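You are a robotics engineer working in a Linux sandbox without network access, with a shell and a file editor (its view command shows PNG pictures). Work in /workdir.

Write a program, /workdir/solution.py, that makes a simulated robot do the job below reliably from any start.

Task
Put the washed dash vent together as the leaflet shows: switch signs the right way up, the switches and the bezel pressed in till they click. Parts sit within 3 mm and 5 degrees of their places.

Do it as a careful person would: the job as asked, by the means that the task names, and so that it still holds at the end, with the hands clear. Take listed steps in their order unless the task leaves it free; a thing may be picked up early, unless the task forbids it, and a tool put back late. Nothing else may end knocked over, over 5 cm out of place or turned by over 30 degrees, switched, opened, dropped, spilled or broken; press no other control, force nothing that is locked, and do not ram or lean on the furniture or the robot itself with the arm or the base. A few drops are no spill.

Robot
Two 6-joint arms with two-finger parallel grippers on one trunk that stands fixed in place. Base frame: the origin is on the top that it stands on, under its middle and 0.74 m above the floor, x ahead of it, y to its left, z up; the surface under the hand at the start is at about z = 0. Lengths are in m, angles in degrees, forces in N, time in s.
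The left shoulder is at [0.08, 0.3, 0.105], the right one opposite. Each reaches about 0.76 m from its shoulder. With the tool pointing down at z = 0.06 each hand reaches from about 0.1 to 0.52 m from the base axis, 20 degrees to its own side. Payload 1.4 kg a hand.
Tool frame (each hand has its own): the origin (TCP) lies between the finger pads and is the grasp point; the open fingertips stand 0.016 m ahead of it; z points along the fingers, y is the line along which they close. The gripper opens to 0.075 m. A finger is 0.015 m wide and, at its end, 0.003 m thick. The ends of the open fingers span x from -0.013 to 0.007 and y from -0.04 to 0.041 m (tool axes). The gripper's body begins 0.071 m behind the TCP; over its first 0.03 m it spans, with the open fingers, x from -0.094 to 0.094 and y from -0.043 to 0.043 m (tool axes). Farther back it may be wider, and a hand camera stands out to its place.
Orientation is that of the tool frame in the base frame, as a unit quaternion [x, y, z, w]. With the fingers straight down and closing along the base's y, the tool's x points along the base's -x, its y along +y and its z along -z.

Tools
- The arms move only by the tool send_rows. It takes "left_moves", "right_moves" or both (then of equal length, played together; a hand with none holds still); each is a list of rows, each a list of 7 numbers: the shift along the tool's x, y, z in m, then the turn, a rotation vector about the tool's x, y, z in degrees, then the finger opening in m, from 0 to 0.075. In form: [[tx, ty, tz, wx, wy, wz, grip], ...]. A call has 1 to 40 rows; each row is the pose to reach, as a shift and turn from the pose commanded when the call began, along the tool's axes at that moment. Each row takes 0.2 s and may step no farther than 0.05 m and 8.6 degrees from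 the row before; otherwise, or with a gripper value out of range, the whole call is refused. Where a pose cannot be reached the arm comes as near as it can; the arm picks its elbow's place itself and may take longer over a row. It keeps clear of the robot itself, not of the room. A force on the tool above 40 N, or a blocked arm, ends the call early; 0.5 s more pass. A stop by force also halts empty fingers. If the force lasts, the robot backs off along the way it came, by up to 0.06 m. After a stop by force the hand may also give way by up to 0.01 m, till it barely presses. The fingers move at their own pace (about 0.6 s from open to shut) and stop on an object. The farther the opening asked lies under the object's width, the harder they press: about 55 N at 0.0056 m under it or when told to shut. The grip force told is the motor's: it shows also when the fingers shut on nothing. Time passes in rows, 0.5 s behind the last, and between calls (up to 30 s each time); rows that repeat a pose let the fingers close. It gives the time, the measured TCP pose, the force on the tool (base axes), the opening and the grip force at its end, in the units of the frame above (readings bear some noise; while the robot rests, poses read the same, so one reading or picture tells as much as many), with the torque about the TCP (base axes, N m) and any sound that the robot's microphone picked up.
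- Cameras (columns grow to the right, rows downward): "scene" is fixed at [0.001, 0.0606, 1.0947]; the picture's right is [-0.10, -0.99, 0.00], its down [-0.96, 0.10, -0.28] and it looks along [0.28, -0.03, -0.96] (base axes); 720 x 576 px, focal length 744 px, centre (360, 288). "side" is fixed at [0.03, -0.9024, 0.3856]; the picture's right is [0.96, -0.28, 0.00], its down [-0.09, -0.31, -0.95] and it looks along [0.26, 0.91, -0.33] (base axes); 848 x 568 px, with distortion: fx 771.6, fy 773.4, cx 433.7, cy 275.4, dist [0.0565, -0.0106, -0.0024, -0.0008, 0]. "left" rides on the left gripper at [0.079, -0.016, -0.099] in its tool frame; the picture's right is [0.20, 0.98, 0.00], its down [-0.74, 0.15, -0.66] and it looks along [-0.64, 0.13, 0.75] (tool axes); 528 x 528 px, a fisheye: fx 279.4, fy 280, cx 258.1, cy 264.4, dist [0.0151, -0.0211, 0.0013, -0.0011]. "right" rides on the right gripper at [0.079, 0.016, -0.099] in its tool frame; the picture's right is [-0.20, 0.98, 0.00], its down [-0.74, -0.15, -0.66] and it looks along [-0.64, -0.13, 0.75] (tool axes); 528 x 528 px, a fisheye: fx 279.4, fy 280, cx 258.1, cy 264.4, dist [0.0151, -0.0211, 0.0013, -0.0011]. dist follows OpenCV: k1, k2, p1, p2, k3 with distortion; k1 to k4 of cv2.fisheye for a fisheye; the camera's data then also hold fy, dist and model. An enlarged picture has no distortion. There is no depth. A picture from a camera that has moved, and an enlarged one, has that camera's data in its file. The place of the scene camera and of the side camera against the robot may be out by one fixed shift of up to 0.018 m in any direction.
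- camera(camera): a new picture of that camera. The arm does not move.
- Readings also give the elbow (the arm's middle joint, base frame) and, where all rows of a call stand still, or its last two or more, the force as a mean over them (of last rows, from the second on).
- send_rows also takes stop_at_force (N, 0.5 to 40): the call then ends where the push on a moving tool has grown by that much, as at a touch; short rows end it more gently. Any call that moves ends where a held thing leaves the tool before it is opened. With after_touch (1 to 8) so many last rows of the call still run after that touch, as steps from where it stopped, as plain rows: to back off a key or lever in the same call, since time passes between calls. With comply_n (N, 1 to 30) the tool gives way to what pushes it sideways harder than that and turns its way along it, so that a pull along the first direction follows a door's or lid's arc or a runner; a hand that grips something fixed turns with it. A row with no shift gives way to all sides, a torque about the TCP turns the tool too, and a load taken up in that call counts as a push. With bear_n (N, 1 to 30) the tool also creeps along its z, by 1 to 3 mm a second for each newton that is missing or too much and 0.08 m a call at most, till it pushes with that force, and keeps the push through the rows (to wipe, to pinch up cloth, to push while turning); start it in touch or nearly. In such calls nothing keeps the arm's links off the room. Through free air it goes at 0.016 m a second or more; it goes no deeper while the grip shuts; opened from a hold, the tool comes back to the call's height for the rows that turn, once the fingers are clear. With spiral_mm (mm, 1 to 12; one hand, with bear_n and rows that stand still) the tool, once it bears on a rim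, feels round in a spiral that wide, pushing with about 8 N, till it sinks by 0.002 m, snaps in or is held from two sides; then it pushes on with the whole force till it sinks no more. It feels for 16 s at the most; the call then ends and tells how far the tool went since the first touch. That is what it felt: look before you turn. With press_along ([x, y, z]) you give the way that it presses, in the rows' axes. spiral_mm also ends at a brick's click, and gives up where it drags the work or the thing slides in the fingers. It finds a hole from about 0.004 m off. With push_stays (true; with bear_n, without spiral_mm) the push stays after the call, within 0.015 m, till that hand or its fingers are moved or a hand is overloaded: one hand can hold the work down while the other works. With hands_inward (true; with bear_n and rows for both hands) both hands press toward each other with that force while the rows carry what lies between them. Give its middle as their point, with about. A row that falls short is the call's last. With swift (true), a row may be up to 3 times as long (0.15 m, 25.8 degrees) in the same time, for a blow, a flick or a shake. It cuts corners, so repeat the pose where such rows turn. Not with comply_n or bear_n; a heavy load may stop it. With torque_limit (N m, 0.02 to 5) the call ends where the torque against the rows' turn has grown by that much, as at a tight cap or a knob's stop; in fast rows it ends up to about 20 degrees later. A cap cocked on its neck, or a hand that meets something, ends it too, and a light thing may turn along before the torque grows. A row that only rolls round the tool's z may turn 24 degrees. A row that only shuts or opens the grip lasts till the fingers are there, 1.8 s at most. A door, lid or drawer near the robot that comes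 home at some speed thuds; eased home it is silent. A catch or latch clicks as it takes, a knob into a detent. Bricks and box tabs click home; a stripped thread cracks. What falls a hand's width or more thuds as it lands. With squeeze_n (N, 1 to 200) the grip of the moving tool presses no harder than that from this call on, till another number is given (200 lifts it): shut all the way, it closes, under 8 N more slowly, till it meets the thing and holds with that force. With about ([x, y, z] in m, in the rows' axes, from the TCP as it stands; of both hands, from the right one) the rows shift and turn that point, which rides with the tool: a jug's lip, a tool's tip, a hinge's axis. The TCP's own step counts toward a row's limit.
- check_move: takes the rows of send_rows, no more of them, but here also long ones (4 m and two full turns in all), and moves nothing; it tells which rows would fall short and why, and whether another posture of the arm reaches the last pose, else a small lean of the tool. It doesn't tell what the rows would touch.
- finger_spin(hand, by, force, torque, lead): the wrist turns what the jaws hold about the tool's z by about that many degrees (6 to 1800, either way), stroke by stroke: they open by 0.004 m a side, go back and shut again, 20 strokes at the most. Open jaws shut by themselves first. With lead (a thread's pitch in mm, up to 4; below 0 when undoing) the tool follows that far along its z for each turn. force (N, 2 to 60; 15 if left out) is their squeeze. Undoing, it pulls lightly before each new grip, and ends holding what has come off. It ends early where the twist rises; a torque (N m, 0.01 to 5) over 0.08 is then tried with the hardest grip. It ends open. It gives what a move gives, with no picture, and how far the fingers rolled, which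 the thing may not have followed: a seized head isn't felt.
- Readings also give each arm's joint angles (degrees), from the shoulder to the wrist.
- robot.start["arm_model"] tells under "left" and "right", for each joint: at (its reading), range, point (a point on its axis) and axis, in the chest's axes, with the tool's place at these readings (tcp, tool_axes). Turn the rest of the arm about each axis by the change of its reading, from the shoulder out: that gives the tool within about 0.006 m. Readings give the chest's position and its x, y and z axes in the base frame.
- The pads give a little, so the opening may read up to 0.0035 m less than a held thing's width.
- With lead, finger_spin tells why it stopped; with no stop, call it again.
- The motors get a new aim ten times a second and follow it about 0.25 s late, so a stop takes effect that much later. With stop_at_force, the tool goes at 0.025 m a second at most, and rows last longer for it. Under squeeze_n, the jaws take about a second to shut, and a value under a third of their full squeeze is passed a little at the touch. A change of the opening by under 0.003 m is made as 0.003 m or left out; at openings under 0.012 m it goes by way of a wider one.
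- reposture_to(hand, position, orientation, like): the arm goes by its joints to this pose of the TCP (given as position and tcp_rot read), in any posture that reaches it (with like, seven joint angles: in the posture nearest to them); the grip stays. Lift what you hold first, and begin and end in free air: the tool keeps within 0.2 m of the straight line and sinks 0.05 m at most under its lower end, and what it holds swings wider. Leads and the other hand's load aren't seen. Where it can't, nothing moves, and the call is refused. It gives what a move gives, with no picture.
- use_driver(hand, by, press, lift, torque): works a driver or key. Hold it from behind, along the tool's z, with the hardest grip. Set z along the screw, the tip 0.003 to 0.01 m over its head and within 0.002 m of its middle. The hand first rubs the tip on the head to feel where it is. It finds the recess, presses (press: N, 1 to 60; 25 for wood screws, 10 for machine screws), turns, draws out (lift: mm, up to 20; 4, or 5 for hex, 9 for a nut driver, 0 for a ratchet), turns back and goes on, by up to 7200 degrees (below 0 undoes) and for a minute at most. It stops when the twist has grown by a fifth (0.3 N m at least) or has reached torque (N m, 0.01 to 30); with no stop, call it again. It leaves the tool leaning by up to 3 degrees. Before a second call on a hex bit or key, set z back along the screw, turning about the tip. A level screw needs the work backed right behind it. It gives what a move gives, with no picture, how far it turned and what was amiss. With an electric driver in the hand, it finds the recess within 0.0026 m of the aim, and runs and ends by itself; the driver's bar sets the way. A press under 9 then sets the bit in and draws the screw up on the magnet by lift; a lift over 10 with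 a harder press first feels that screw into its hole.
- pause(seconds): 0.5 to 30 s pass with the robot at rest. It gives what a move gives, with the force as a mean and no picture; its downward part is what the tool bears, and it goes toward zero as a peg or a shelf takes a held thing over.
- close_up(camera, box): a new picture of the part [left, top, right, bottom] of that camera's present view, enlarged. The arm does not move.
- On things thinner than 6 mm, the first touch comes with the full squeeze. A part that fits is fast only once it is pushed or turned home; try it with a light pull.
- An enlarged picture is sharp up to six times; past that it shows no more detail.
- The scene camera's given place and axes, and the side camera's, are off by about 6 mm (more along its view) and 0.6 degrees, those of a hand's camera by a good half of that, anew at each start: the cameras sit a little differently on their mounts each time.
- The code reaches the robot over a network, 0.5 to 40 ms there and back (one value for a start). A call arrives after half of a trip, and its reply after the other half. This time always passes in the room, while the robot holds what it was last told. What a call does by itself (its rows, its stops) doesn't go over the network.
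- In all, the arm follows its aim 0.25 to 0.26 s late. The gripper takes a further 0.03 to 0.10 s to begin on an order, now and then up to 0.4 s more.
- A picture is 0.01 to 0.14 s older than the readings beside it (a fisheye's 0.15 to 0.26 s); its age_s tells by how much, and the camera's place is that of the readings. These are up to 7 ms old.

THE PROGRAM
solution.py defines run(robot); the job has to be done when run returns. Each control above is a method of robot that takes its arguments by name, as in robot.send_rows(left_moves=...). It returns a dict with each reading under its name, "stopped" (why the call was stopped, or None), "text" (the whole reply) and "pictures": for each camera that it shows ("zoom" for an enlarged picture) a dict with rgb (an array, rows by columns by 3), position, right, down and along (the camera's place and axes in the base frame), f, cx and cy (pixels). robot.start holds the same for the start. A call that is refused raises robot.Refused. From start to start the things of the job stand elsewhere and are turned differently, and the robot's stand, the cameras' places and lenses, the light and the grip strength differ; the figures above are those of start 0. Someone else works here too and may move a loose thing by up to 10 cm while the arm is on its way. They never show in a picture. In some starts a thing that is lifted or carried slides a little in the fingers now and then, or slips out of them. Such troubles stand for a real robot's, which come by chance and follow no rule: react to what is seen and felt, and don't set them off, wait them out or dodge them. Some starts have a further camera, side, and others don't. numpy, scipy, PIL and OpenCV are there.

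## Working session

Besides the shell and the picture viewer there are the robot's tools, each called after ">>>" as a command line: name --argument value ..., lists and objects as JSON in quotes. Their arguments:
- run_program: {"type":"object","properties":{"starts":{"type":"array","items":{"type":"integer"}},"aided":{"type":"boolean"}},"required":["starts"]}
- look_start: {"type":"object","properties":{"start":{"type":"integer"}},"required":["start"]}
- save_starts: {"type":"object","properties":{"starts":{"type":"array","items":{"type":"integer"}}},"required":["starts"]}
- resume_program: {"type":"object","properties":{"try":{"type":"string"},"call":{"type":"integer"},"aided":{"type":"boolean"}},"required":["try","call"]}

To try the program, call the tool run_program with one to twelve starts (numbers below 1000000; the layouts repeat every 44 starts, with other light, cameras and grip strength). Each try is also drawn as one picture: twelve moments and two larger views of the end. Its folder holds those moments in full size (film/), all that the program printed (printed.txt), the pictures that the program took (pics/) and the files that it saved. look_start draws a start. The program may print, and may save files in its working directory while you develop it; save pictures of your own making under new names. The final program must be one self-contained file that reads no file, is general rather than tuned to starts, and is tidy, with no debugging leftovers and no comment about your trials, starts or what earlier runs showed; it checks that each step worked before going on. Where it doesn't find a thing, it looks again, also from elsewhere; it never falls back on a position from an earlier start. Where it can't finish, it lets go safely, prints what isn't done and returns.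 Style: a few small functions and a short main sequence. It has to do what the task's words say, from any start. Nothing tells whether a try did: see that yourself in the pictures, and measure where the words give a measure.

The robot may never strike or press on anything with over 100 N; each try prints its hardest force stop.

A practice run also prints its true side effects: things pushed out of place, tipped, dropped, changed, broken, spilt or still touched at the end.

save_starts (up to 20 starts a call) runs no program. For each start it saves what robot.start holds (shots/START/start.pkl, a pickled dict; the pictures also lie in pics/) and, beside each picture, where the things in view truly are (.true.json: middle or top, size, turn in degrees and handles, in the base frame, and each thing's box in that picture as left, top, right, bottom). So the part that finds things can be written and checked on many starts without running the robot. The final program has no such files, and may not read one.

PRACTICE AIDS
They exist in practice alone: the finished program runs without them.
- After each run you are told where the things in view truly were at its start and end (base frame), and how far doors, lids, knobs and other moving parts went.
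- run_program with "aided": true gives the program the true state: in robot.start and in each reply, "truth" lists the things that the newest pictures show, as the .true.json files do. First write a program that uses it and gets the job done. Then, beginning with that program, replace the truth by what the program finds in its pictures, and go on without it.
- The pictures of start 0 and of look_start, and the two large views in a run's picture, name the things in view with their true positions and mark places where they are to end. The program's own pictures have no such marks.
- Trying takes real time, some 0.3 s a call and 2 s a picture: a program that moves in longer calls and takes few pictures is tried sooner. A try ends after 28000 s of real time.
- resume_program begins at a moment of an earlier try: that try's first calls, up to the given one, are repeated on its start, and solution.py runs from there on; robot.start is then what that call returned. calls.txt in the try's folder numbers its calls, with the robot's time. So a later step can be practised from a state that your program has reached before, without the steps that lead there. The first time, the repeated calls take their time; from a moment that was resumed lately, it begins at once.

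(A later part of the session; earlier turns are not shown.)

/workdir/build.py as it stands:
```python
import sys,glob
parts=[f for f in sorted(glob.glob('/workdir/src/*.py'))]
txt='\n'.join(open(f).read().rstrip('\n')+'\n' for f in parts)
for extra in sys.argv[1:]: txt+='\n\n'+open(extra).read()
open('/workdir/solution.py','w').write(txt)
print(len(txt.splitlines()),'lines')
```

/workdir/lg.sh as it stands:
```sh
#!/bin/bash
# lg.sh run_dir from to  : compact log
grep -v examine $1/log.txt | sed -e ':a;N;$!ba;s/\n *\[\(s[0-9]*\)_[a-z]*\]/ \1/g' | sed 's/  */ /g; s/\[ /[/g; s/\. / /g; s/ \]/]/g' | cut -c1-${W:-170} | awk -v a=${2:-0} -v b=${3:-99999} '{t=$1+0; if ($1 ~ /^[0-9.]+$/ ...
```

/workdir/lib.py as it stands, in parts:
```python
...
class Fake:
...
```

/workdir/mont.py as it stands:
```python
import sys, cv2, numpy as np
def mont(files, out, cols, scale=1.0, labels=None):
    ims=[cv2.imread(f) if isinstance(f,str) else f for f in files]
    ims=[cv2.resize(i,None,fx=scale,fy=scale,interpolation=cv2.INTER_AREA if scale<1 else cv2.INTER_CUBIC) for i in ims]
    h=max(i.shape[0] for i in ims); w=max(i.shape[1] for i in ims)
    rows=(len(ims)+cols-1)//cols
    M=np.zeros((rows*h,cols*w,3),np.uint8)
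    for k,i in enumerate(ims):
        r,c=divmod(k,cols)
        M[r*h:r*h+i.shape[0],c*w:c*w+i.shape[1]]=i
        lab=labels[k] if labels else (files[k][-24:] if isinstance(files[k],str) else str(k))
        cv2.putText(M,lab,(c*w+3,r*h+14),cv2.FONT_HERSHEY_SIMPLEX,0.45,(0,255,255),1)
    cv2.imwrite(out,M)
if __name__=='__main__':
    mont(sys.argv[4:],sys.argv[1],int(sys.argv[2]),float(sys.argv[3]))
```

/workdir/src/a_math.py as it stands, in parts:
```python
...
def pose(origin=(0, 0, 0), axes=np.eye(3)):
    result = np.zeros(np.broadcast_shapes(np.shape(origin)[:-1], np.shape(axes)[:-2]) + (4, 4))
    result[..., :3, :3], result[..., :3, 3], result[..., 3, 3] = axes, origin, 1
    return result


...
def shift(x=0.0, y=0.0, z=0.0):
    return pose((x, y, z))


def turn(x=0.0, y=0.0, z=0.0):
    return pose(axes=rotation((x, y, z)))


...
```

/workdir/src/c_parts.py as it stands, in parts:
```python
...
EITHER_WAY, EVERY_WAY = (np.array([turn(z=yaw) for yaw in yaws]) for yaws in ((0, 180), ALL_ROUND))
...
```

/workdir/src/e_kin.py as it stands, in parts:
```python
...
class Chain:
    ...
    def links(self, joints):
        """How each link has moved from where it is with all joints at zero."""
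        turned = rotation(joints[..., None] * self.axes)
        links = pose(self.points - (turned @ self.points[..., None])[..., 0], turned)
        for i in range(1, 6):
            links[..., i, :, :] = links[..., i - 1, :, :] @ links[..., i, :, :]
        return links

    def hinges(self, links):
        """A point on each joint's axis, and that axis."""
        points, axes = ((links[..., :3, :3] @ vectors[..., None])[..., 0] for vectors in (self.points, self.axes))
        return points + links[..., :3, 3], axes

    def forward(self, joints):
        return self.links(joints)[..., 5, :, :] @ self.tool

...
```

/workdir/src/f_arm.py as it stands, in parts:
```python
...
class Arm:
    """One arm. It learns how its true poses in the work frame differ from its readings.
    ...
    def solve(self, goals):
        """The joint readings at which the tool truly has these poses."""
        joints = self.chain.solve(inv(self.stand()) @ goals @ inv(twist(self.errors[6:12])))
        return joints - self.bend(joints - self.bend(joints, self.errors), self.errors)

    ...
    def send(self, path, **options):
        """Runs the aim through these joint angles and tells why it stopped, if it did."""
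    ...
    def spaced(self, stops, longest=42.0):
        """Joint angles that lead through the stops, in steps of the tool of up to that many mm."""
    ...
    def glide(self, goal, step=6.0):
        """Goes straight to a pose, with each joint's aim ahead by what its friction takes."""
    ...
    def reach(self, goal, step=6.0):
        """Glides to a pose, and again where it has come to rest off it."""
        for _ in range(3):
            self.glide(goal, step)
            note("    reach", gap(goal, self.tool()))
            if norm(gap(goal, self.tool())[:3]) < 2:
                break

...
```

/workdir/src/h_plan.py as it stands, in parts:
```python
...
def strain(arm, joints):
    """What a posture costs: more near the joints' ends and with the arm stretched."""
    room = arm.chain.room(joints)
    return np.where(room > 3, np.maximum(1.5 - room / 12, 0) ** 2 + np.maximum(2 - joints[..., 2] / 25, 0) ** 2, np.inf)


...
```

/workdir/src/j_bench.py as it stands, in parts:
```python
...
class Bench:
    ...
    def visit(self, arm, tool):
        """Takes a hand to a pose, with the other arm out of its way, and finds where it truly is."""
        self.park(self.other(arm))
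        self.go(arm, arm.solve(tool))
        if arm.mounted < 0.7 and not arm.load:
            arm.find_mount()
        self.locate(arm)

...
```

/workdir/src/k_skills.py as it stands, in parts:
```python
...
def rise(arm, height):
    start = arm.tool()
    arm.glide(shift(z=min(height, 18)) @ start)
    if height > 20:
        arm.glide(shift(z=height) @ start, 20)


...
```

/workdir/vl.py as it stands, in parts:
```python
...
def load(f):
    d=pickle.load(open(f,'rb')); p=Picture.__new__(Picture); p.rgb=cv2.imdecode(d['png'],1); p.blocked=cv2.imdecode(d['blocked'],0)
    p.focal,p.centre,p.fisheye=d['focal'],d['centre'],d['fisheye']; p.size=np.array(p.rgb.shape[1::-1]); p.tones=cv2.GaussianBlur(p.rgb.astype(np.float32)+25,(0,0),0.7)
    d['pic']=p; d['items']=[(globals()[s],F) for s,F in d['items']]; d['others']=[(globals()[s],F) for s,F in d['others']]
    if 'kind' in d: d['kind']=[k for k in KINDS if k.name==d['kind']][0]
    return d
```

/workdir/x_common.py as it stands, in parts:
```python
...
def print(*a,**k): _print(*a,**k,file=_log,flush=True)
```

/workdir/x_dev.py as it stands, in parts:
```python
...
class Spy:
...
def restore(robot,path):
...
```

>>> run_program --starts '[1,2,6,14]' --aided true

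```text
start 1: the program ran to its end; ended at 1202 s after 877 calls; force stops 0; side effects: none; picture: runs/022_start1/film.png
truly, at the start (base frame, m): short vane middle [0.24, -0.245, 0.016], turned -90.0 degrees; short vane middle [0.272, -0.245, 0.016], turned -90.0 degrees; short vane middle [0.304, -0.245, 0.016], turned -90.0 degrees; short vane middle [0.336, -0.245, 0.016], turned -90.0 degrees; long vane middle [0.25, 0.305, 0.017], turned -90.0 degrees; long vane middle [0.282, 0.305, 0.017], turned -90.0 degrees; long vane middle [0.346, 0.305, 0.017], turned -90.0 degrees; long vane middle [0.41, 0.305, 0.017], turned -90.0 degrees; slider vane middle [0.484, 0.371, 0.004], turned -5.0 degrees; slider vane middle [0.494, 0.3, 0.004], turned 34.0 degrees; vent thumbwheel middle [0.553, -0.334, 0.015], turned -55.0 degrees; vent thumbwheel middle [0.424, -0.417, 0.015], turned 134.0 degrees; hazard switch middle [0.53, -0.247, 0.014], turned 131.0 degrees; demister switch middle [0.422, -0.345, 0.014], turned -143.0 degrees; lock switch middle [0.52, -0.138, 0.014], turned -95.0 degrees; vent bezel middle [0.446, 0.055, 0.009], turned -83.0 degrees
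truly, at the end (base frame, m): short vane middle [0.27, -0.056, 0.031], turned 180.0 degrees; short vane middle [0.27, 0.116, 0.031], turned 180.0 degrees; short vane middle [0.264, 0.078, 0.04], turned 180.0 degrees; short vane middle [0.269, -0.018, 0.031], turned 180.0 degrees; long vane middle [0.255, 0.098, 0.068], turned -80.0 degrees; long vane middle [0.247, -0.037, 0.06], turned -90.0 degrees; long vane middle [0.293, -0.037, 0.06], turned -90.0 degrees; long vane middle [0.293, 0.097, 0.06], turned -90.0 degrees; slider vane middle [0.27, -0.037, 0.063], turned 90.0 degrees; slider vane middle [0.27, 0.098, 0.064], turned 90.0 degrees; vent thumbwheel middle [0.27, 0.162, 0.062], turned 90.0 degrees; vent thumbwheel middle [0.27, -0.1, 0.062], turned 90.0 degrees; hazard switch middle [0.297, 0.03, 0.066], turned -90.0 degrees; demister switch middle [0.27, 0.03, 0.066], turned -90.0 degrees; lock switch middle [0.243, 0.03, 0.066], turned -90.0 degrees; vent bezel middle [0.271, 0.03, 0.073], turned -90.0 degrees
thumbwheel: the right arm fell short (None)
thumbwheel: no grip gets the thumbwheel to its place

start 2: the program ran to its end; ended at 779 s after 570 calls; force stops 0; side effects: none; picture: runs/022_start2/film.png
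truly, at the start (base frame, m): short vane middle [0.19, -0.395, 0.016], turned -90.0 degrees; short vane middle [0.222, -0.395, 0.016], turned -90.0 degrees; short vane middle [0.254, -0.395, 0.016], turned -90.0 degrees; short vane middle [0.286, -0.395, 0.016], turned -90.0 degrees; long vane middle [0.2, 0.155, 0.017], turned -90.0 degrees; long vane middle [0.232, 0.155, 0.017], turned -90.0 degrees; long vane middle [0.296, 0.155, 0.017], turned -90.0 degrees; long vane middle [0.36, 0.155, 0.017], turned -90.0 degrees; slider vane middle [0.447, 0.211, 0.004], turned -20.0 degrees; slider vane middle [0.416, 0.101, 0.004], turned 49.0 degrees; vent thumbwheel middle [0.441, -0.308, 0.015], turned -135.0 degrees; vent thumbwheel middle [0.483, -0.192, 0.015], turned -2.0 degrees; hazard switch middle [0.385, -0.395, 0.016], turned -90.0 degrees; demister switch middle [0.549, -0.448, 0.014], turned -73.0 degrees; lock switch middle [0.547, -0.358, 0.014], turned 25.0 degrees; vent bezel middle [0.37, -0.12, 0.009], turned -90.0 degrees
truly, at the end (base frame, m): short vane middle [0.221, -0.034, 0.031], turned 0.0 degrees; short vane middle [0.22, -0.072, 0.031], turned 0.0 degrees; short vane middle [0.22, -0.206, 0.031], turned 0.0 degrees; short vane middle [0.22, -0.168, 0.031], turned 0.0 degrees; long vane middle [0.197, -0.054, 0.06], turned -90.0 degrees; long vane middle [0.197, -0.187, 0.06], turned -90.0 degrees; long vane middle [0.243, -0.186, 0.06], turned -90.0 degrees; long vane middle [0.243, -0.053, 0.06], turned -90.0 degrees; slider vane middle [0.22, -0.187, 0.063], turned 90.0 degrees; slider vane middle [0.22, -0.052, 0.063], turned 90.0 degrees; vent thumbwheel middle [0.22, 0.01, 0.062], turned 90.0 degrees; vent thumbwheel middle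 [0.483, -0.192, 0.015], turned -2.0 degrees; hazard switch middle [0.385, -0.395, 0.016], turned -90.0 degrees; demister switch middle [0.549, -0.448, 0.014], turned -73.0 degrees; lock switch middle [0.547, -0.358, 0.014], turned 25.0 degrees; vent bezel middle [0.37, -0.12, 0.009], turned -90.0 degrees
slider vane: the left hand has no room at the slider vane
slider vane: the left hand has no room at the slider vane
slider vane: the slider vane is not where it was
slider vane: the right hand missed the slider vane
thumbwheel: the right hand has no room at the thumbwheel
thumbwheel: no grip gets the thumbwheel to its place
thumbwheel: the right hand has no room at the thumbwheel
thumbwheel: the right hand has no room at the thumbwheel
thumbwheel: the right hand has no room at the thumbwheel
thumbwheel: the right hand has no room at the thumbwheel

start 6: the program ran to its end; ended at 313 s after 284 calls; force stops 0; side effects: none; picture: runs/022_start6/film.png
truly, at the start (base frame, m): short vane middle [0.24, -0.445, 0.016], turned -90.0 degrees; short vane middle [0.272, -0.445, 0.016], turned -90.0 degrees; short vane middle [0.304, -0.445, 0.016], turned -90.0 degrees; short vane middle [0.336, -0.445, 0.016], turned -90.0 degrees; long vane middle [0.25, 0.105, 0.017], turned -90.0 degrees; long vane middle [0.282, 0.105, 0.017], turned -90.0 degrees; long vane middle [0.346, 0.105, 0.017], turned -90.0 degrees; long vane middle [0.41, 0.105, 0.017], turned -90.0 degrees; slider vane middle [0.314, 0.105, 0.02], turned -90.0 degrees; slider vane middle [0.147, 0.024, 0.004], turned 116.0 degrees; vent thumbwheel middle [0.212, -0.556, 0.015], turned 164.0 degrees; vent thumbwheel middle [0.097, -0.461, 0.015], turned 128.0 degrees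; hazard switch middle [0.554, -0.4, 0.014], turned 22.0 degrees; demister switch middle [0.517, -0.524, 0.014], turned 111.0 degrees; lock switch middle [0.55, -0.339, 0.014], turned -14.0 degrees; vent bezel middle [0.388, -0.138, 0.009], turned 85.0 degrees
truly, at the end (base frame, m): short vane middle [0.27, -0.256, 0.031], turned 0.0 degrees; short vane middle [0.27, -0.218, 0.031], turned 0.0 degrees; short vane middle [0.271, -0.084, 0.031], turned 0.0 degrees; short vane middle [0.27, -0.122, 0.031], turned 0.0 degrees; long vane middle [0.25, 0.105, 0.017], turned -90.0 degrees; long vane middle [0.282, 0.105, 0.017], turned -90.0 degrees; long vane middle [0.346, 0.105, 0.017], turned -90.0 degrees; long vane middle [0.41, 0.105, 0.017], turned -90.0 degrees; slider vane middle [0.27, -0.102, 0.063], turned -90.0 degrees; slider vane middle [0.083, 0.007, 0.004], turned 117.0 degrees; vent thumbwheel middle [0.212, -0.556, 0.015], turned 164.0 degrees; vent thumbwheel middle [0.097, -0.461, 0.015], turned 128.0 degrees; hazard switch middle [0.554, -0.4, 0.014], turned 22.0 degrees; demister switch middle [0.517, -0.524, 0.014], turned 111.0 degrees; lock switch middle [0.55, -0.339, 0.014], turned -14.0 degrees; vent bezel middle [0.388, -0.138, 0.009], turned 85.0 degrees
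slider vane: the slider vane is not where it was
slider vane: no grip gets the slider vane to its place
slider vane: no grip gets the slider vane to its place
slider vane: no grip gets the slider vane to its place
slider vane: no grip gets the slider vane to its place
slider vane: no grip gets the slider vane to its place

start 14: the program ran to its end; ended at 618 s after 484 calls; force stops 0; side effects: none; picture: runs/022_start14/film.png
truly, at the start (base frame, m): short vane middle [0.24, -0.345, 0.016], turned -90.0 degrees; short vane middle [0.272, -0.345, 0.016], turned -90.0 degrees; short vane middle [0.304, -0.345, 0.016], turned -90.0 degrees; short vane middle [0.336, -0.345, 0.016], turned -90.0 degrees; long vane middle [0.25, 0.205, 0.017], turned -90.0 degrees; long vane middle [0.282, 0.205, 0.017], turned -90.0 degrees; long vane middle [0.346, 0.205, 0.017], turned -90.0 degrees; long vane middle [0.41, 0.205, 0.017], turned -90.0 degrees; slider vane middle [0.49, 0.221, 0.004], turned -83.0 degrees; slider vane middle [0.147, 0.141, 0.004], turned -67.0 degrees; vent thumbwheel middle [0.196, -0.156, 0.015], turned 138.0 degrees; vent thumbwheel middle [0.32, -0.462, 0.015], turned -41.0 degrees; hazard switch middle [0.435, -0.345, 0.016], turned -90.0 degrees; demister switch middle [0.547, -0.401, 0.014], turned -164.0 degrees; lock switch middle [0.489, -0.293, 0.011], turned -110.0 degrees; vent bezel middle [0.425, -0.052, 0.009], turned 94.0 degrees
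truly, at the end (base frame, m): short vane middle [0.271, 0.016, 0.031], turned 0.0 degrees; short vane middle [0.27, -0.156, 0.031], turned 0.0 degrees; short vane middle [0.271, -0.118, 0.031], turned -180.0 degrees; short vane middle [0.269, -0.022, 0.031], turned 180.0 degrees; long vane middle [0.247, -0.004, 0.06], turned -90.0 degrees; long vane middle [0.247, -0.137, 0.06], turned -90.0 degrees; long vane middle [0.293, -0.136, 0.06], turned -90.0 degrees; long vane middle [0.293, -0.003, 0.06], turned -90.0 degrees; slider vane middle [0.27, -0.137, 0.063], turned 90.0 degrees; slider vane middle [0.27, -0.004, 0.063], turned 90.0 degrees; vent thumbwheel middle [0.196, -0.156, 0.015], turned 138.0 degrees; vent thumbwheel middle [0.27, 0.061, 0.062], turned 90.0 degrees; hazard switch middle [0.435, -0.345, 0.016], turned -90.0 degrees; demister switch middle [0.547, -0.401, 0.014], turned -164.0 degrees; lock switch middle [0.489, -0.293, 0.011], turned -110.0 degrees; vent bezel middle [0.425, -0.052, 0.009], turned 94.0 degrees
thumbwheel: no grip gets the thumbwheel to its place
thumbwheel: no grip gets the thumbwheel to its place
thumbwheel: no grip gets the thumbwheel to its place
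thumbwheel: no grip gets the thumbwheel to its place
thumbwheel: no grip gets the thumbwheel to its place
thumbwheel: no grip gets the thumbwheel to its place
```

```bash
cd /workdir; grep -n 'click\|thud\|poke\|SETB' runs/022_start1/log.txt | sed 's/right joints allow[^/]*\///;s/left joints allow[^/]*\///' | cut -c1-200; grep 'press' runs/022_start1/log.txt | sed 's/PD.*//; s/  */ /g' | awk '{printf "%s | ", $0; if (NR%4==0) print ""}' | head -24; echo; grep -h '^ *[0-9.]* *depth' runs/022_start1/log.txt | sed 's/  */ /g' | sed -n '4,6p;25,30p;31,50p' | cut -c1-190
```

```text
533: 570.0 SETBACK the right arm fell short (None) go
598: 636.5 SETBACK no grip gets the thumbwheel to its place next_step
888: 974.7 poke -27 0 False
905: 996.3 poke 0 0 False
922:1017.6 poke 27 0 False
987:1104.6 poke 40 118 False
1004:1130.8 poke -40 -118 False
1018:1152.9 poke -40 118 False
1034:1175.3 poke 40 -118 False
1052:1200.0 poke 45 0 False
 558.9 CALL 422 ['bear_n', 'spiral_mm', 'press_along'] None | right hand out of reach, approached as far as the arm can: row 3 (row 3: the arm would meet the robot's body; short by 0.0 m and 0.0 degrees) / right joints allow a turn about the tool's z of: [0.0, -20.0] / the right tool went since the first touch: [-0.0031, -0.0002, -0.0008] |  729.4 CALL 519 ['bear_n', 'spiral_mm', 'press_along'] None | right joints allow a turn about the tool's z of: [70.0, -170.0] / the right tool went since the first touch: [0.0, 0.0001, 0.0] |  816.9 press 6 [ 1.4 -2.2 7.5] [21.7 -0. 85.7]  |  818.0 press 12 [ 0.1 -1.1 10.4] [21.6 0.1 85.8]  | 
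 819.1 press 18 [-0.1 -1.2 13.2] [21.6 0.4 85.7]  |  820.2 press 24 [-0.9 -0.5 15.9] [21.5 0.3 85.3]  |  821.3 press 30 [-1.6 -0.3 19.1] [21.7 0.8 85.1]  |  822.4 press 36 [-3.1 0.6 22.1] [21.5 0.8 85.1]  | 
 823.6 press 42 [-3.4 1.4 24.9] [21.4 0.9 84.8]  |  824.7 press 48 [-4. 2.2 27.8] [20.7 1.1 82.7]  |  825.8 press 54 [-5. 2.5 29.9] [20.4 2.1 80.1]  |  826.9 press 60 [-5.6 3.4 33.2] [19.6 2. 79.1]  | 
 876.8 press 6 [1.1 3.5 6.9] [-5.8 0.1 88. ]  |  877.9 press 12 [1. 2.6 9.1] [-6. 0.4 88.2]  |  879.0 press 18 [ 0.2 1.7 11.7] [-6.2 0.1 88. ]  |  880.1 press 24 [-0.1 0.8 13.3] [-6.4 -0.5 87.8]  | 
 881.2 press 30 [-0.9 0. 16. ] [-6.3 -0.8 87.2]  |  882.3 press 36 [-1.2 -0.2 18.7] [-6. -0.9 86.4]  |  883.4 press 42 [-1.9 -1.3 20.7] [-6.6 -0.6 86.1]  |  884.5 press 48 [-3.2 -2.2 22.9] [-6.1 -1.1 85.7]  | 
 885.7 press 54 [-3.6 -2.5 25.7] [-6.1 -1.2 85.4]  |  886.8 press 60 [-4.5 -3.9 27.1] [-5.7 -1.7 82.9]  |  887.9 press 66 [-4.5 -3.5 29.2] [-6.4 -2.8 80.1]  |  889.0 press 72 [-5.7 -4.9 31.9] [-6.8 -2.8 79.2]  | 
 931.0 CALL 664 ['bear_n', 'spiral_mm', 'press_along'] stopped in row 3 (right hand): it sank and bears again, or is held from two sides; the commanded pose is now the measured one | right joints allow a turn about the tool's z of: [50.0, -190.0] / the right tool went since the first touch: [0.0019, 0.0005, -0.014] / stopped in row 3 (right hand): it sank and bears again, or is held from two sides; the commanded pose is now the measured one |  933.4 press 6 [0.5 2.1 9.1] [-31.6 0.4 85.8]  |  934.5 press 12 [ 0.1 2.2 11.5] [-31.1 -0. 85.8]  |  935.6 press 18 [-0.5 1.8 13.9] [-31.4 0.1 85.5]  | 
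 936.8 press 24 [-0.7 0.3 16.2] [-32.3 0.2 85.2]  |  937.9 press 30 [-1.4 0.5 19.1] [-31.9 -0.2 84.9]  |  939.0 press 36 [-2.1 0.1 22.4] [-31.8 -0.4 84.7]  |  940.1 press 42 [-2.7 -0.3 25. ] [-31.8 -0.4 84.3]  | 
 941.2 press 48 [-3.2 -1.1 27.2] [-32. -1. 83.3]  |  942.3 press 54 [-3.3 -1.6 28.9] [-32.4 -2.3 79.7]  |  943.5 press 60 [-4.3 -2. 31.5] [-32.5 -2.3 78.6]  |  944.6 press 66 [-5.3 -2. 34.7] [-32.7 -2.3 78.3]  | 
 960.9 press 6 [1.1 3.2 5.7] [-25.6 0.6 97.8]  |  962.0 press 12 [1.1 3.7 7.2] [-25.4 0.6 98. ]  |  963.2 press 18 [ 0.4 3.2 10.1] [-25.2 0.5 97.9]  |  964.3 press 24 [-0.2 2.8 12.3] [-25.3 0.5 97.8]  | 
 965.4 press 30 [-0.8 2. 15.1] [-25.1 0.6 97. ]  |  966.5 press 36 [-2.1 1.3 16.1] [-26. 0.3 96. ]  |  967.6 press 42 [-2.3 0.6 18.3] [-26.2 0.4 95.7]  |  968.7 press 48 [-2.9 -0.4 20.2] [-26.5 0.3 95.2]  | 
 969.8 press 54 [-3.8 -1.2 23.1] [-26.9 0.4 94.9]  |  970.9 press 60 [-4.6 -2.1 25.6] [-27.2 0.4 94.1]  |  972.0 press 66 [-5. -2.7 26.4] [-27.3 -0.6 91.2]  |  973.2 press 72 [-5.3 -2.8 29. ] [-27.7 -0.9 89.2]  | 
 982.5 press 6 [2.1 4. 5.5] [ 0.6 0.9 97.9]  |  983.6 press 12 [1.4 3.1 6.7] [ 0.6 0.8 98.2]  |  984.7 press 18 [ 1. 2.9 10.3] [ 0.9 0.7 98.2]  |  985.9 press 24 [ 0.2 2.1 11.9] [ 0.3 0.9 97.9]  | 
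 987.0 press 30 [-0.4 1.4 13.8] [ 0.7 0.5 97.4]  |  988.1 press 36 [-1.4 0.3 15.1] [ 0.7 0.3 97.2]  |  989.2 press 42 [-1.9 -0.4 18. ] [ 0.7 0.4 96.8]  |  990.3 press 48 [-2.4 -0.8 20. ] [ 0.2 0.4 96.4]  | 
 991.4 press 54 [-3.5 -2.1 21.7] [-0.4 0.6 96. ]  |  992.5 press 60 [-4.4 -2.8 24.5] [-0.4 0.7 95.6]  |  993.6 press 66 [-5. -2.7 26. ] [-1. 0.1 92.6]  |  994.8 press 72 [-5.9 -3.7 27.4] [-1.3 -0.8 89.5]  | 
1003.8 press 6 [1.5 2.6 4.4] [27.7 0.4 97.6]  | 1005.0 press 12 [1.9 3.9 6.9] [27.4 0.7 97.8]  | 1006.1 press 18 [1.4 2.5 8.3] [27.6 0.4 98. ]  | 1007.2 press 24 [ 0.8 2.5 11. ] [27.2 0.5 97.9]  | 
1008.3 press 30 [-0.1 1.5 13.6] [27.5 0.2 97.5]  | 1009.4 press 36 [-0.6 0.7 15.7] [27.4 0. 97. ]  | 1010.5 press 42 [-1.3 0.2 17.2] [27.5 -0.1 96.7]  | 1011.6 press 48 [-2.4 -0.3 19.7] [27.2 0.1 96.4]  | 
1012.8 press 54 [-3.3 -1.1 21.2] [27. 0.1 96.1]  | 1013.9 press 60 [-3.9 -1.8 23.2] [26.6 0.3 95.4]  | 1015.0 press 66 [-4.6 -3. 24.6] [25.9 -0.1 94.4]  | 1016.1 press 72 [-5.1 -3.4 25.8] [25.3 -0.3 92. ]  | 
1075.7 CALL 770 ['bear_n', 'spiral_mm', 'press_along'] None | left joints allow a turn about the tool's z of: [180.0, -60.0] / the left tool went since the first touch: [-0.0001, 0.0, -0.0012] | 1093.1 press 6 [ 3.4 -2. 10.2] [ 39. 115.4 97.6]  | 1094.2 press 12 [ 3.9 -1.4 13.5] [ 38.9 114.9 97.3]  | 1095.3 press 18 [ 3.2 -1.7 16.7] [ 39.2 115.2 96.8]  | 
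1096.4 press 24 [ 2.5 -1.5 19.4] [ 39.1 115.3 96.3]  | 1097.5 press 30 [ 2.4 -0.9 22.6] [ 38.8 115.4 95.6]  | 1098.7 press 36 [ 1.8 -0.3 25. ] [ 37.5 115.1 94.2]  | 1099.8 press 42 [ 1.6 -0.1 27.7] [ 36.6 115.5 92.2]  | 
1100.9 press 48 [ 1.5 -0.2 30.3] [ 36.6 116. 89.1]  | 1102.0 press 54 [ 1.2 -0.5 33. ] [ 36.9 116.2 88.3]  | 1103.1 press 60 [ 1.2 0. 36.6] [ 36.6 115.9 88. ]  | 1117.1 press 6 [ 0.6 -3. 3.4] [ -40.6 -119.3 92.2]  | 
1118.2 press 12 [ 0.8 -3.5 6.5] [ -40.5 -119.2 92.3]  | 1119.3 press 18 [ 0.1 -3.6 9.3] [ -40.9 -119.3 92.1]  | 1120.4 press 24 [-0.6 -2.2 11. ] [ -41.2 -119.3 92. ]  | 1121.5 press 30 [-0.5 -2.1 13.3] [ -41.5 -119.3 91.6]  | 
1122.6 press 36 [-1.3 -0.5 14.8] [ -41.6 -119.2 91.2]  | 1123.8 press 42 [-1.8 -0.3 16. ] [ -41.7 -119.3 91.1]  | 1124.9 press 48 [-2.3 0.6 17.9] [ -42.1 -119.2 90.8]  | 1126.0 press 54 [-2.9 1.9 20.2] [ -42. -119.2 90.4]  | 
1127.1 press 60 [-3.6 2.5 22. ] [ -42.5 -119.3 90.1]  | 1128.2 press 66 [-4.2 3.5 24.1] [ -43.1 -119.5 89.8]  | 1129.3 press 72 [-5. 4.7 25.9] [ -43.2 -119.2 88.6]  | 1143.8 press 6 [ 2. -1.6 9.3] [-42.5 116.9 94.2]  | 

 92.5 depth house 0.97 41 36 55 24 27 24 13 30 45 16 18 20 14 -> [ 0.2 -0.1 -0.9 -1.6 -0.1 0. ] 195 TRUE [ 0. 86. 31.] err [-0.2 0.5 -0.6] tilt 0/1 yaw 180
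 117.2 depth house 0.89 60 44 47 32 37 31 27 22 21 30 31 25 30 -> [-0. -0.1 -8.2 -1.1 0.3 0.2] 115 TRUE [-6. 48. 40.] err [ 5.9 -0.4 -16.9] tilt 26/1 yaw 180
 122.5 depth house 0.89 47 45 43 41 38 28 31 27 21 16 31 37 31 -> [ 0. 0. -7.5 -1. -0.1 0. ] 115 TRUE [-6. 48. 40.] err [ 6. -0.2 -16.2] tilt 26/1 yaw -180
 394.4 depth house 0.96 58 68 86 58 51 51 -> [-0.2 -0.1 -0.4 0.7 -0.8 -0.2] 181 TRUE [23. 67. 60.] err [ 0.1 0. -0.4] tilt 0/1 yaw -90
 399.3 depth house 0.96 55 57 83 60 52 42 -> [ 0. -0.4 -1.2 0.5 0. -0.2] 168 TRUE [23. 67. 60.] err [-0.3 -0. -1.2] tilt 0/0 yaw -90
 401.8 depth house 0.96 61 81 83 54 47 43 -> [-0. -0.5 -1. 0.6 -0. -0.2] 187 TRUE [23. 67. 60.] err [-0.4 0. -1. ] tilt 0/0 yaw -90
 404.3 depth house 0.97 63 56 79 34 38 33 -> [-0.1 -0.3 -0.6 1. -0.5 -0.2] 255 TRUE [23. 67. 60.] err [-0.1 -0. -0.6] tilt 0/1 yaw -90
 428.1 depth house 0.91 35 39 46 49 46 44 -> [ 0. 0.1 4.9 -0.3 -0.2 0.1] 194 TRUE [-20. 67. 69.] err [-3. -0.1 -4.1] tilt 20/0 yaw -87
 433.0 depth house 0.89 42 39 42 39 37 36 -> [-0.1 0.2 -7.6 -1.5 0.3 -0.5] 143 TRUE [-20. 67. 68.] err [ -3.2 0.1 -15.6] tilt 11/1 yaw -86
 435.4 depth house 0.95 29 42 42 32 30 29 -> [-0.2 -0.1 -1.5 -1.8 -0.1 -0.3] 185 TRUE [-16. 68. 67.] err [-7.5 -0.8 -8.5] tilt 8/1 yaw -82
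 437.6 depth house 0.93 36 36 37 31 27 28 -> [-0.1 -0.2 0.6 0.3 -0.3 -0.2] 253 TRUE [-16. 68. 67.] err [-7.1 -1. -6.4] tilt 8/0 yaw -82
 460.2 depth house 0.96 55 57 83 57 36 42 -> [-0.1 -0.1 -0.1 0.8 -0.5 -0.1] 178 TRUE [ 23. -67. 60.] err [ 0.1 -0. -0.1] tilt 0/0 yaw -90
 465.4 depth house 0.96 52 59 79 52 54 42 -> [-0.1 0.1 -0.2 1. -0.5 -0. ] 177 TRUE [ 23. -67. 60.] err [ 0.4 -0. -0.2] tilt 0/1 yaw -90
 467.8 depth house 0.95 57 84 81 70 65 43 -> [-0.1 0.4 -3.3 0.8 -0.4 -0. ] 201 TRUE [ 23. -67. 60.] err [ 0.6 -0. -3.3] tilt 0/0 yaw -90
 469.9 depth house 0.95 46 55 65 41 38 35 -> [ 0.1 -0.1 0.3 1.4 -0. -0. ] 237 TRUE [ 23. -67. 60.] err [ 0.3 -0.1 0.3] tilt 0/1 yaw -90
 491.6 depth house 0.94 54 58 81 52 33 42 -> [ 0.1 -0.5 -0.9 0.3 0.2 -0.2] 160 TRUE [-23. -67. 60.] err [-0.4 -0.1 -0.9] tilt 0/0 yaw -90
 496.6 depth house 0.94 62 87 81 51 34 37 -> [ 0.1 -0. -3.3 -0.1 0.2 -0.1] 157 TRUE [-23. -67. 60.] err [-0. -0.1 -3.3] tilt 0/0 yaw -90
 499.0 depth house 0.95 58 86 84 56 51 43 -> [ 0.1 -0.2 -4.1 0.4 0.2 -0.2] 181 TRUE [-23. -67. 60.] err [-0.1 -0. -4.1] tilt 0/0 yaw -90
 501.1 depth house 0.95 39 68 70 35 36 35 -> [ 0.2 -0.2 -1.3 0.9 -0.1 -0. ] 245 TRUE [-23. -67. 60.] err [-0. -0.2 -1.3] tilt 0/0 yaw -90
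 565.3 depth house 0.83 66 74 51 47 58 59 61 31 -> [ 3.4 -0.7 -1.6 1. -0.1 -0.3] 153 TRUE [ 0. 132. 62.] err [-0.3 -0.3 0.3] tilt 56/59 yaw 89
 631.8 depth house 0.85 53 56 62 52 50 46 42 45 -> [-0.1 0.1 0.3 -1.3 0. 0.8] 162 TRUE [ 0. 132. 62.] err [-0.2 -0.9 4.1] tilt 34/49 yaw 90
 636.5 depth house 0.93 21 41 22 16 22 12 13 12 -> [-3.1 0. -3.1 -1.1 -0.2 -0. ] 49 TRUE [ 0. 132. 62.] err [ 0.4 -1. -0.4] tilt 34/50 yaw 90
 738.0 depth house 0.83 65 70 46 54 48 33 31 27 -> [ 0.7 0.5 4.2 0.6 -0. -0.1] 148 TRUE [ 0. -130. 62.] err [ 0.1 -0.5 -0.3] tilt 34/169 yaw 90
 740.8 depth house 0.89 29 63 38 29 14 15 17 18 -> [ 0.9 -0.1 3.6 0.8 0. 0.2] 128 TRUE [ 0. -130. 62.] err [-0.3 -1.1 0.3] tilt 34/170 yaw 90
 831.9 depth house 0.92 27 36 84 35 21 23 26 -> [-0.2 -0.2 0.6 0.3 -0. -0. ] 385 TRUE [27. 0. 67.] err [-0.2 -0.1 0.6] tilt 0/0 yaw -90
 834.5 depth house 0.92 20 32 91 25 32 26 28 -> [-0.2 -0.1 0.7 0. -0.2 -0.2] 395 TRUE [27. 0. 67.] err [-0.2 -0.1 0.8] tilt 0/0 yaw -90
 894.0 depth house 0.84 29 36 78 34 32 29 27 -> [-0.2 -0.3 0.5 -0. -0. 0. ] 401 TRUE [ 0. 0. 67.] err [-0.2 -0.3 0.5] tilt 0/0 yaw -90
 897.0 depth house 0.91 26 30 90 19 36 32 27 -> [-0.2 -0.3 0.5 0.3 0. 0.1] 409 TRUE [ 0. 0. 67.] err [-0.2 -0.2 0.5] tilt 0/0 yaw -90
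 949.6 depth house 0.83 24 43 85 36 25 29 25 -> [-0.4 -0.2 0.3 -0.3 -0.2 0.2] 332 TRUE [-27. 0. 67.] err [-0.3 -0.3 0.4] tilt 0/0 yaw -90
```

```bash
cd /workdir && python3 - <<'E'
import pickle,glob
last=None
for f in sorted(glob.glob('runs/022_start1/s*.pkl')):
    if 'state' in f: continue
    d=pickle.load(open(f,'rb')); s=[(t['name'][:4],t['centre'][2],t['foot_top_z']) for t in d['truth'] if ('switch' in t['name'] or 'bezel' in t['name']) and 0.06<t['centre'][2]<0.08 and abs(t['centre'][0]-.27)<.04]
    if s!=last and s: print(f[-14:],s)
    last=s
E
grep state runs/022_start1/log.txt | tail -12 | tr '\n' ' '; cat shots/1/pics/000_scene.true.json | python3 -c "
import json,sys
for t in json.load(sys.stdin)['things']:
    if 'vane' not in t['name']: print({k:v for k,v in t.items() if k!='box'})" | cut -c1-220
```

```text
/s196_hold.pkl [('haza', 0.075, [0.061, 0.089])]
/s198_hold.pkl [('haza', 0.072, [0.058, 0.087])]
/s200_hold.pkl [('haza', 0.073, [0.058, 0.087])]
s202_depth.pkl [('haza', 0.067, [0.053, 0.081])]
/s211_hold.pkl [('haza', 0.067, [0.053, 0.081]), ('demi', 0.073, [0.059, 0.087])]
/s213_hold.pkl [('haza', 0.067, [0.053, 0.081]), ('demi', 0.067, [0.053, 0.082])]
/s215_hold.pkl [('haza', 0.067, [0.053, 0.081]), ('demi', 0.068, [0.054, 0.082])]
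s217_depth.pkl [('haza', 0.067, [0.053, 0.081]), ('demi', 0.067, [0.053, 0.081])]
/s228_hold.pkl [('haza', 0.067, [0.053, 0.081]), ('demi', 0.067, [0.053, 0.081]), ('lock', 0.068, [0.054, 0.082])]
s234_depth.pkl [('haza', 0.067, [0.053, 0.081]), ('demi', 0.067, [0.053, 0.081]), ('lock', 0.067, [0.053, 0.081])]
s236_sight.pkl [('haza', 0.066, [0.052, 0.08]), ('demi', 0.066, [0.052, 0.08]), ('lock', 0.066, [0.052, 0.08])]
/s243_hold.pkl [('haza', 0.066, [0.052, 0.08]), ('demi', 0.066, [0.052, 0.08]), ('lock', 0.066, [0.052, 0.08]), ('vent', 0.077, [0.067, 0.086])]
/s245_hold.pkl [('haza', 0.066, [0.052, 0.08]), ('demi', 0.066, [0.052, 0.08]), ('lock', 0.066, [0.052, 0.08]), ('vent', 0.076, [0.066, 0.086])]
/s247_hold.pkl [('haza', 0.066, [0.052, 0.08]), ('demi', 0.066, [0.052, 0.08]), ('lock', 0.066, [0.052, 0.08]), ('vent', 0.076, [0.065, 0.087])]
s249_depth.pkl [('haza', 0.066, [0.052, 0.08]), ('demi', 0.066, [0.052, 0.08]), ('lock', 0.066, [0.052, 0.08]), ('vent', 0.074, [0.057, 0.092])]
 834.5 state 596  897.0 state 645  952.6 state 687  977.1 state 706  998.7 state 725 1020.0 state 744 1084.5 state 781 1106.8 state 800 1133.0 state 820 1155.1 state 837 1177.5 state 856 1202.2 state 877 {'name': 'vent thumbwheel', 'centre': [0.553, -0.334, 0.015], 'size': [0.019, 0.03, 0.03], 'yaw': -55.0, 'tilt': 0, 'foot_top_z': [0.0, 0.03]}
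{'name': 'vent thumbwheel', 'centre': [0.424, -0.417, 0.015], 'size': [0.019, 0.03, 0.03], 'yaw': 134.0, 'tilt': 0, 'foot_top_z': [0.0, 0.03]}
{'name': 'hazard switch', 'centre': [0.53, -0.247, 0.014], 'size': [0.026, 0.024, 0.028], 'yaw': 131.0, 'tilt': 0, 'foot_top_z': [0.0, 0.028]}
{'name': 'demister switch', 'centre': [0.422, -0.345, 0.014], 'size': [0.026, 0.024, 0.028], 'yaw': -143.0, 'tilt': 0, 'foot_top_z': [0.0, 0.028]}
{'name': 'lock switch', 'centre': [0.52, -0.138, 0.014], 'size': [0.026, 0.024, 0.028], 'yaw': -95.0, 'tilt': 0, 'foot_top_z': [0.0, 0.028]}
{'name': 'vent bezel', 'centre': [0.446, 0.055, 0.009], 'size': [0.302, 0.11, 0.017], 'yaw': -83.0, 'tilt': 0, 'foot_top_z': [0.0, 0.017]}
```

```bash
cd /workdir && cat > x_r2.py <<'E'
def run(robot):
    robot=Spy(robot); b=restore(robot,'/workdir/runs/022_start1/state_687.pkl'); arm=b.arms[1]; arm.grip=0
    for x,y in ((-27,0),(27,0)):
        tools = np.array([shift(x, y, 81) @ yaw @ turn(y=180 - tilt) @ shift(z=-16) for yaw in EVERY_WAY for tilt in (0, 15)])
        tool = tools[(strain(arm, arm.solve(tools)) + 20 * tools[:, 2, 2] + abs(arm.solve(tools)[:, 5]) / 300).argmin()]
        b.visit(arm, shift(z=30) @ tool); arm.reach(shift(z=5) @ tool); arm.glide(tool)
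        start, down = arm.aim, np.array((0,0,-1))
        for depth in range(0, 73, 8):
            arm.send([arm.chain.solve(pose(down * depth) @ arm.chain.forward(start))] * 3); r=arm.reply
            t=robot.camera(camera='right')['truth']
            print(depth,arm.force,[x['foot_top_z'][1] for x in t if 'switch' in x['name']],[l for l in r['text'].splitlines() if not any(l.startswith(s+'_'+k) for s in('left','right') for k in('pos','tcp','ft','mom','open','fing','joint','elbow','mean')) and not l.startswith(('chest','clock','truth','right joints'))])
        arm.send(arm.spaced([arm.aim, start, start], 20)); rise(arm,30)
E
python3 build.py x_dev.py x_r2.py; cat > t31.py <<'E'
from lib import *
import re
rows=[]
for l in open('runs/022_start1/log.txt'):
    if 'PD' in l:
        v=[np.array(eval(x)) for x in re.findall(r'\[[^\]]*\]',l.split('PD')[1])]; rows.append((float(l.split()[0]),*v))
for side,sel in (('right',lambda t:t<1050),('left',lambda t:t>1050)):
    a=Arm(Fake(1),side); T=[];D=[]
    for t,q,d,F,M in rows:
        if not sel(t): continue
        P,A=a.chain.hinges(a.chain.links(q)); tcp=a.chain.forward(q)[:3,3]
        T.append((np.cross(A,(tcp-P)/1000)@F+A@M)); D.append(d)
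    T,D=np.array(T),np.array(D)
    for j in range(6):
        c=np.polyfit(D[:,j],-T[:,j],1); print(side,j,'K Nm/deg %.3f off %.2f resid %.2f range'%(*c,np.std(np.polyval(c,D[:,j])+T[:,j])),D[:,j].min(),D[:,j].max())
E
python3 t31.py
```

```text
1696 lines
right 0 K Nm/deg 1.227 off -0.47 resid 0.46 range -0.778 0.182
right 1 K Nm/deg 1.212 off 2.18 resid 0.41 range -0.538 7.287
right 2 K Nm/deg 1.319 off -0.07 resid 0.69 range 1.706 5.885
right 3 K Nm/deg 0.163 off 0.93 resid 0.53 range -9.349 -1.399
right 4 K Nm/deg 0.266 off 0.03 resid 0.48 range -2.357 0.88
right 5 K Nm/deg 0.136 off 0.04 resid 0.09 range -0.73 0.384
left 0 K Nm/deg 1.652 off 0.11 resid 0.26 range -0.856 0.127
left 1 K Nm/deg 1.158 off 2.01 resid 0.53 range -0.189 7.128
left 2 K Nm/deg 1.232 off -0.15 resid 0.32 range 1.824 6.401
left 3 K Nm/deg 0.308 off 1.42 resid 0.25 range -9.389 -1.49
left 4 K Nm/deg 0.243 off -0.08 resid 0.10 range -1.221 0.955
left 5 K Nm/deg 0.069 off 0.03 resid 0.06 range -0.815 0.242
```

>>> resume_program --try "022_start1" --call 687 --aided true

```text
start 1: the program ran to its end; ended at 994 s after 54 calls; force stops 0; side effects: none; picture: runs/023_start1/film.png
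truly, at the start (base frame, m): short vane middle [0.24, -0.245, 0.016], turned -90.0 degrees; short vane middle [0.272, -0.245, 0.016], turned -90.0 degrees; short vane middle [0.304, -0.245, 0.016], turned -90.0 degrees; short vane middle [0.336, -0.245, 0.016], turned -90.0 degrees; long vane middle [0.25, 0.305, 0.017], turned -90.0 degrees; long vane middle [0.282, 0.305, 0.017], turned -90.0 degrees; long vane middle [0.346, 0.305, 0.017], turned -90.0 degrees; long vane middle [0.41, 0.305, 0.017], turned -90.0 degrees; slider vane middle [0.484, 0.371, 0.004], turned -5.0 degrees; slider vane middle [0.494, 0.3, 0.004], turned 34.0 degrees; vent thumbwheel middle [0.553, -0.334, 0.015], turned -55.0 degrees; vent thumbwheel middle [0.424, -0.417, 0.015], turned 134.0 degrees; hazard switch middle [0.53, -0.247, 0.014], turned 131.0 degrees; demister switch middle [0.422, -0.345, 0.014], turned -143.0 degrees; lock switch middle [0.52, -0.138, 0.014], turned -95.0 degrees; vent bezel middle [0.446, 0.055, 0.009], turned -83.0 degrees
truly, at the end (base frame, m): short vane middle [0.27, -0.056, 0.031], turned 180.0 degrees; short vane middle [0.27, 0.116, 0.031], turned 180.0 degrees; short vane middle [0.264, 0.078, 0.04], turned 180.0 degrees; short vane middle [0.269, -0.018, 0.031], turned 180.0 degrees; long vane middle [0.254, 0.097, 0.066], turned -81.0 degrees; long vane middle [0.247, -0.037, 0.06], turned -90.0 degrees; long vane middle [0.293, -0.037, 0.06], turned -90.0 degrees; long vane middle [0.293, 0.097, 0.06], turned -90.0 degrees; slider vane middle [0.27, -0.037, 0.063], turned 90.0 degrees; slider vane middle [0.27, 0.098, 0.064], turned 90.0 degrees; vent thumbwheel middle [0.27, 0.162, 0.062], turned 90.0 degrees; vent thumbwheel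 middle [0.27, -0.1, 0.062], turned 90.0 degrees; hazard switch middle [0.297, 0.03, 0.066], turned -90.0 degrees; demister switch middle [0.27, 0.03, 0.067], turned -90.0 degrees; lock switch middle [0.243, 0.03, 0.066], turned -90.0 degrees; vent bezel middle [0.446, 0.055, 0.009], turned -83.0 degrees
0 [1.5 3.8 3.2] [0.081, 0.081, 0.081] []
8 [1.4 3.6 5.7] [0.081, 0.081, 0.081] []
16 [0.8 2.7 9. ] [0.081, 0.081, 0.081] []
24 [-0.2  1.6 11.6] [0.081, 0.081, 0.081] []
32 [-1.   1.8 15.8] [0.081, 0.081, 0.081] []
40 [-1.8  0.2 18.4] [0.081, 0.081, 0.08] ['heard: snap']
48 [-2.7 -0.1 20.7] [0.081, 0.081, 0.08] []
56 [-3.6 -1.3 23.5] [0.081, 0.081, 0.08] []
64 [-4.6 -2.2 26.4] [0.081, 0.081, 0.08] []
72 [-5.7 -3.1 28.7] [0.081, 0.081, 0.08] []
0 [0.8 1.8 1.8] [0.081, 0.081, 0.08] []
8 [1.6 3.7 6.1] [0.081, 0.081, 0.08] []
16 [1.  2.8 8.5] [0.081, 0.081, 0.08] []
24 [ 0.2  2.4 11.7] [0.081, 0.081, 0.08] []
32 [-0.9  0.9 14.6] [0.081, 0.081, 0.08] []
40 [-1.9  0.5 17.1] [0.081, 0.081, 0.08] []
48 [-2.5 -0.3 19.3] [0.081, 0.081, 0.08] []
56 [-3.9 -1.4 22.3] [0.081, 0.081, 0.08] []
64 [-5.3 -2.1 24.5] [0.08, 0.081, 0.08] ['heard: snap']
72 [-5.7 -2.8 26.6] [0.08, 0.081, 0.08] []
```

```bash
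cd /workdir && grep -h 'heard' runs/022_*/log.txt | sed 's/\(right\|left\) joints allow[^/]*\///' | cut -c1-100; W=200 ./lg.sh runs/022_start1 93 125 | cut -c1-200;  W=200 ./lg.sh runs/022_start1 416 429 | cut -c1-200
```

```text
 966.5    CALL 697 {} None |  heard: snap
 993.6    CALL 721 {} None |  heard: snap
1015.0    CALL 740 {} None |  heard: snap
 96.2 locate right 0.89 0.84 500 [-0.7 0.7 -0.3 0.1 -0 -0.1]
 96.2 sight any 0.74 0.35
 96.2 sight short vane 0.68 0.60 162 [-0.3 0.7 0.4 -0.4 -0.6 -0] TRUE [34 -275 16.] err [-0.2 0.8 -0.1] tilt 0/0 yaw -90 s014
 98.2 reach [0.8 -0.2 2.2 -0.6 -0.1 0.1]
 99.1 reach [-1.5 0.5 1.1 -0.2 -0.1 0.3]
 99.1 sight short vane 0.68 0.66 171 [-0.4 1.3 0.3 -0.4 -0.2 0.3] TRUE [34 -275 16.] err [-0.5 2.1 0.1] tilt 0/1 yaw -90 s015
 100.6 reach [0.2 0.4 1.8 -0.2 -0 0.5]
 101.5 closed 2.9 of 4.0
 104.0 hold 0.91 0.81 112 [-0.3 0.1 0.2 0.1 -0.3 -0.5] op 2.9 TRUE [35 -274 60.] err [-0.7 2.4 0.7] tilt 0/1 yaw -90 s016
 104.0 seat short vane right [0 48 80.8] tool z [3.4 0 -9.4]
 108.7 locate right 0.87 0.84 500 [-0.8 -0.8 -0.2 -0 -0.1 0]
 108.7 hold 0.80 0.78 112 [0.2 0.1 -0.1 -0.6 0.1 -0.3] op 2.9 TRUE [-4 47 107.] err [0.5 0.4 0.6] tilt 2/1 yaw 180 s017
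 108.7 aim 0.93 500 learnt [0.1 -0.1 0.1 -0 -0 -0] off [-3.4 -1.1 38.2 1.8 0.4 0.2] s018
 110.0 reach [3.4 1 1 -0.1 0.3 0.1]
 111.0 reach [0.8 0.8 -1.4 -0.2 0.2 0.1]
 114.1 hold 0.84 0.82 111 [0.2 0.1 -0.1 -0.4 0.1 -0.3] op 2.9 TRUE [-2 49 88.] err [1.5 -0.2 0.4] tilt 1/0 yaw 180 s019
 114.1 aim 0.91 500 learnt [0.8 0.2 -0.3 -0 0.1 -0] off [-1.3 1.1 19 -0.2 0.2 0.2] s020
 115.9 hold 0.77 0.63 111 [-0.4 0.1 -0 -0.2 0.6 -0.3] op 2.9 TRUE [-3 48 68.] err [2 -0.2 -0] tilt 1/0 yaw 180 s021
 115.9 aim 0.90 500 learnt [0.3 0.1 -0.1 -0 -0 -0.1] off [-1.2 0.1 -1.3 -0.5 0.8 0] s022
 117.2 depth house 0.89 60 44 47 32 37 31 27 22 21 30 31 25 30 -> [-0 -0.1 -8.2 -1.1 0.3 0.2] 115 TRUE [-6 48 40.] err [5.9 -0.4 -16.9] tilt 26/1 yaw 180 s023
 122.5 depth house 0.89 47 45 43 41 38 28 31 27 21 16 31 37 31 -> [0 0 -7.5 -1 -0.1 0] 115 TRUE [-6 48 40.] err [6 -0.2 -16.2] tilt 26/1 yaw -180 s024
 418.8 locate left 0.89 0.82 500 [-0.1 -0.1 -0.6 -0.1 -0 0]
 418.8 hold 0.94 0.72 124 [-0.8 0.1 -0.4 0.4 -0.5 -0.2] op 2.9 TRUE [-26 72 103.] err [0.2 -0.3 -0.4] tilt 1/1 yaw -90 s103
 418.8 aim 0.95 500 learnt [-0 -0.1 0.2 -0 0 0] off [-5 -2.9 33.9 -0 -1.7 0.3] s104
 420.3 reach [2 -3.5 3.3 0.7 0.6 -0.1]
 421.2 reach [2.2 -2.1 2.9 0.6 0.5 -0.1]
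 422.1 reach [0.1 -1.6 0.7 0.1 0.3 0.2]
 425.2 hold 0.92 0.77 124 [-0.7 0.1 -0.3 0.3 -0 -0.3] op 2.9 TRUE [-24 68 87.] err [1.1 0.1 0.4] tilt 1/0 yaw -90 s105
 425.2 aim 0.94 500 learnt [0.3 -0.5 0.3 0.1 0.1 -0] off [-1.2 -0.4 18.6 -0.1 0.8 -0.1] s106
 427.1 hold 0.90 0.74 124 [-0.7 0.2 -0.2 0.3 -0.1 -0.4] op 2.9 TRUE [-21 66 72.] err [0.2 -0 -0.1] tilt 1/0 yaw -90 s107
 427.1 aim 0.96 500 learnt [0.1 -0.1 0.4 0 0 0] off [0.9 1.9 3.1 0.5 -0.5 0.3] s108
 428.1 depth house 0.91 35 39 46 49 46 44 -> [0 0.1 4.9 -0.3 -0.2 0.1] 194 TRUE [-20 67 69.] err [-3 -0.1 -4.1] tilt 20/0 yaw -87 s109
```

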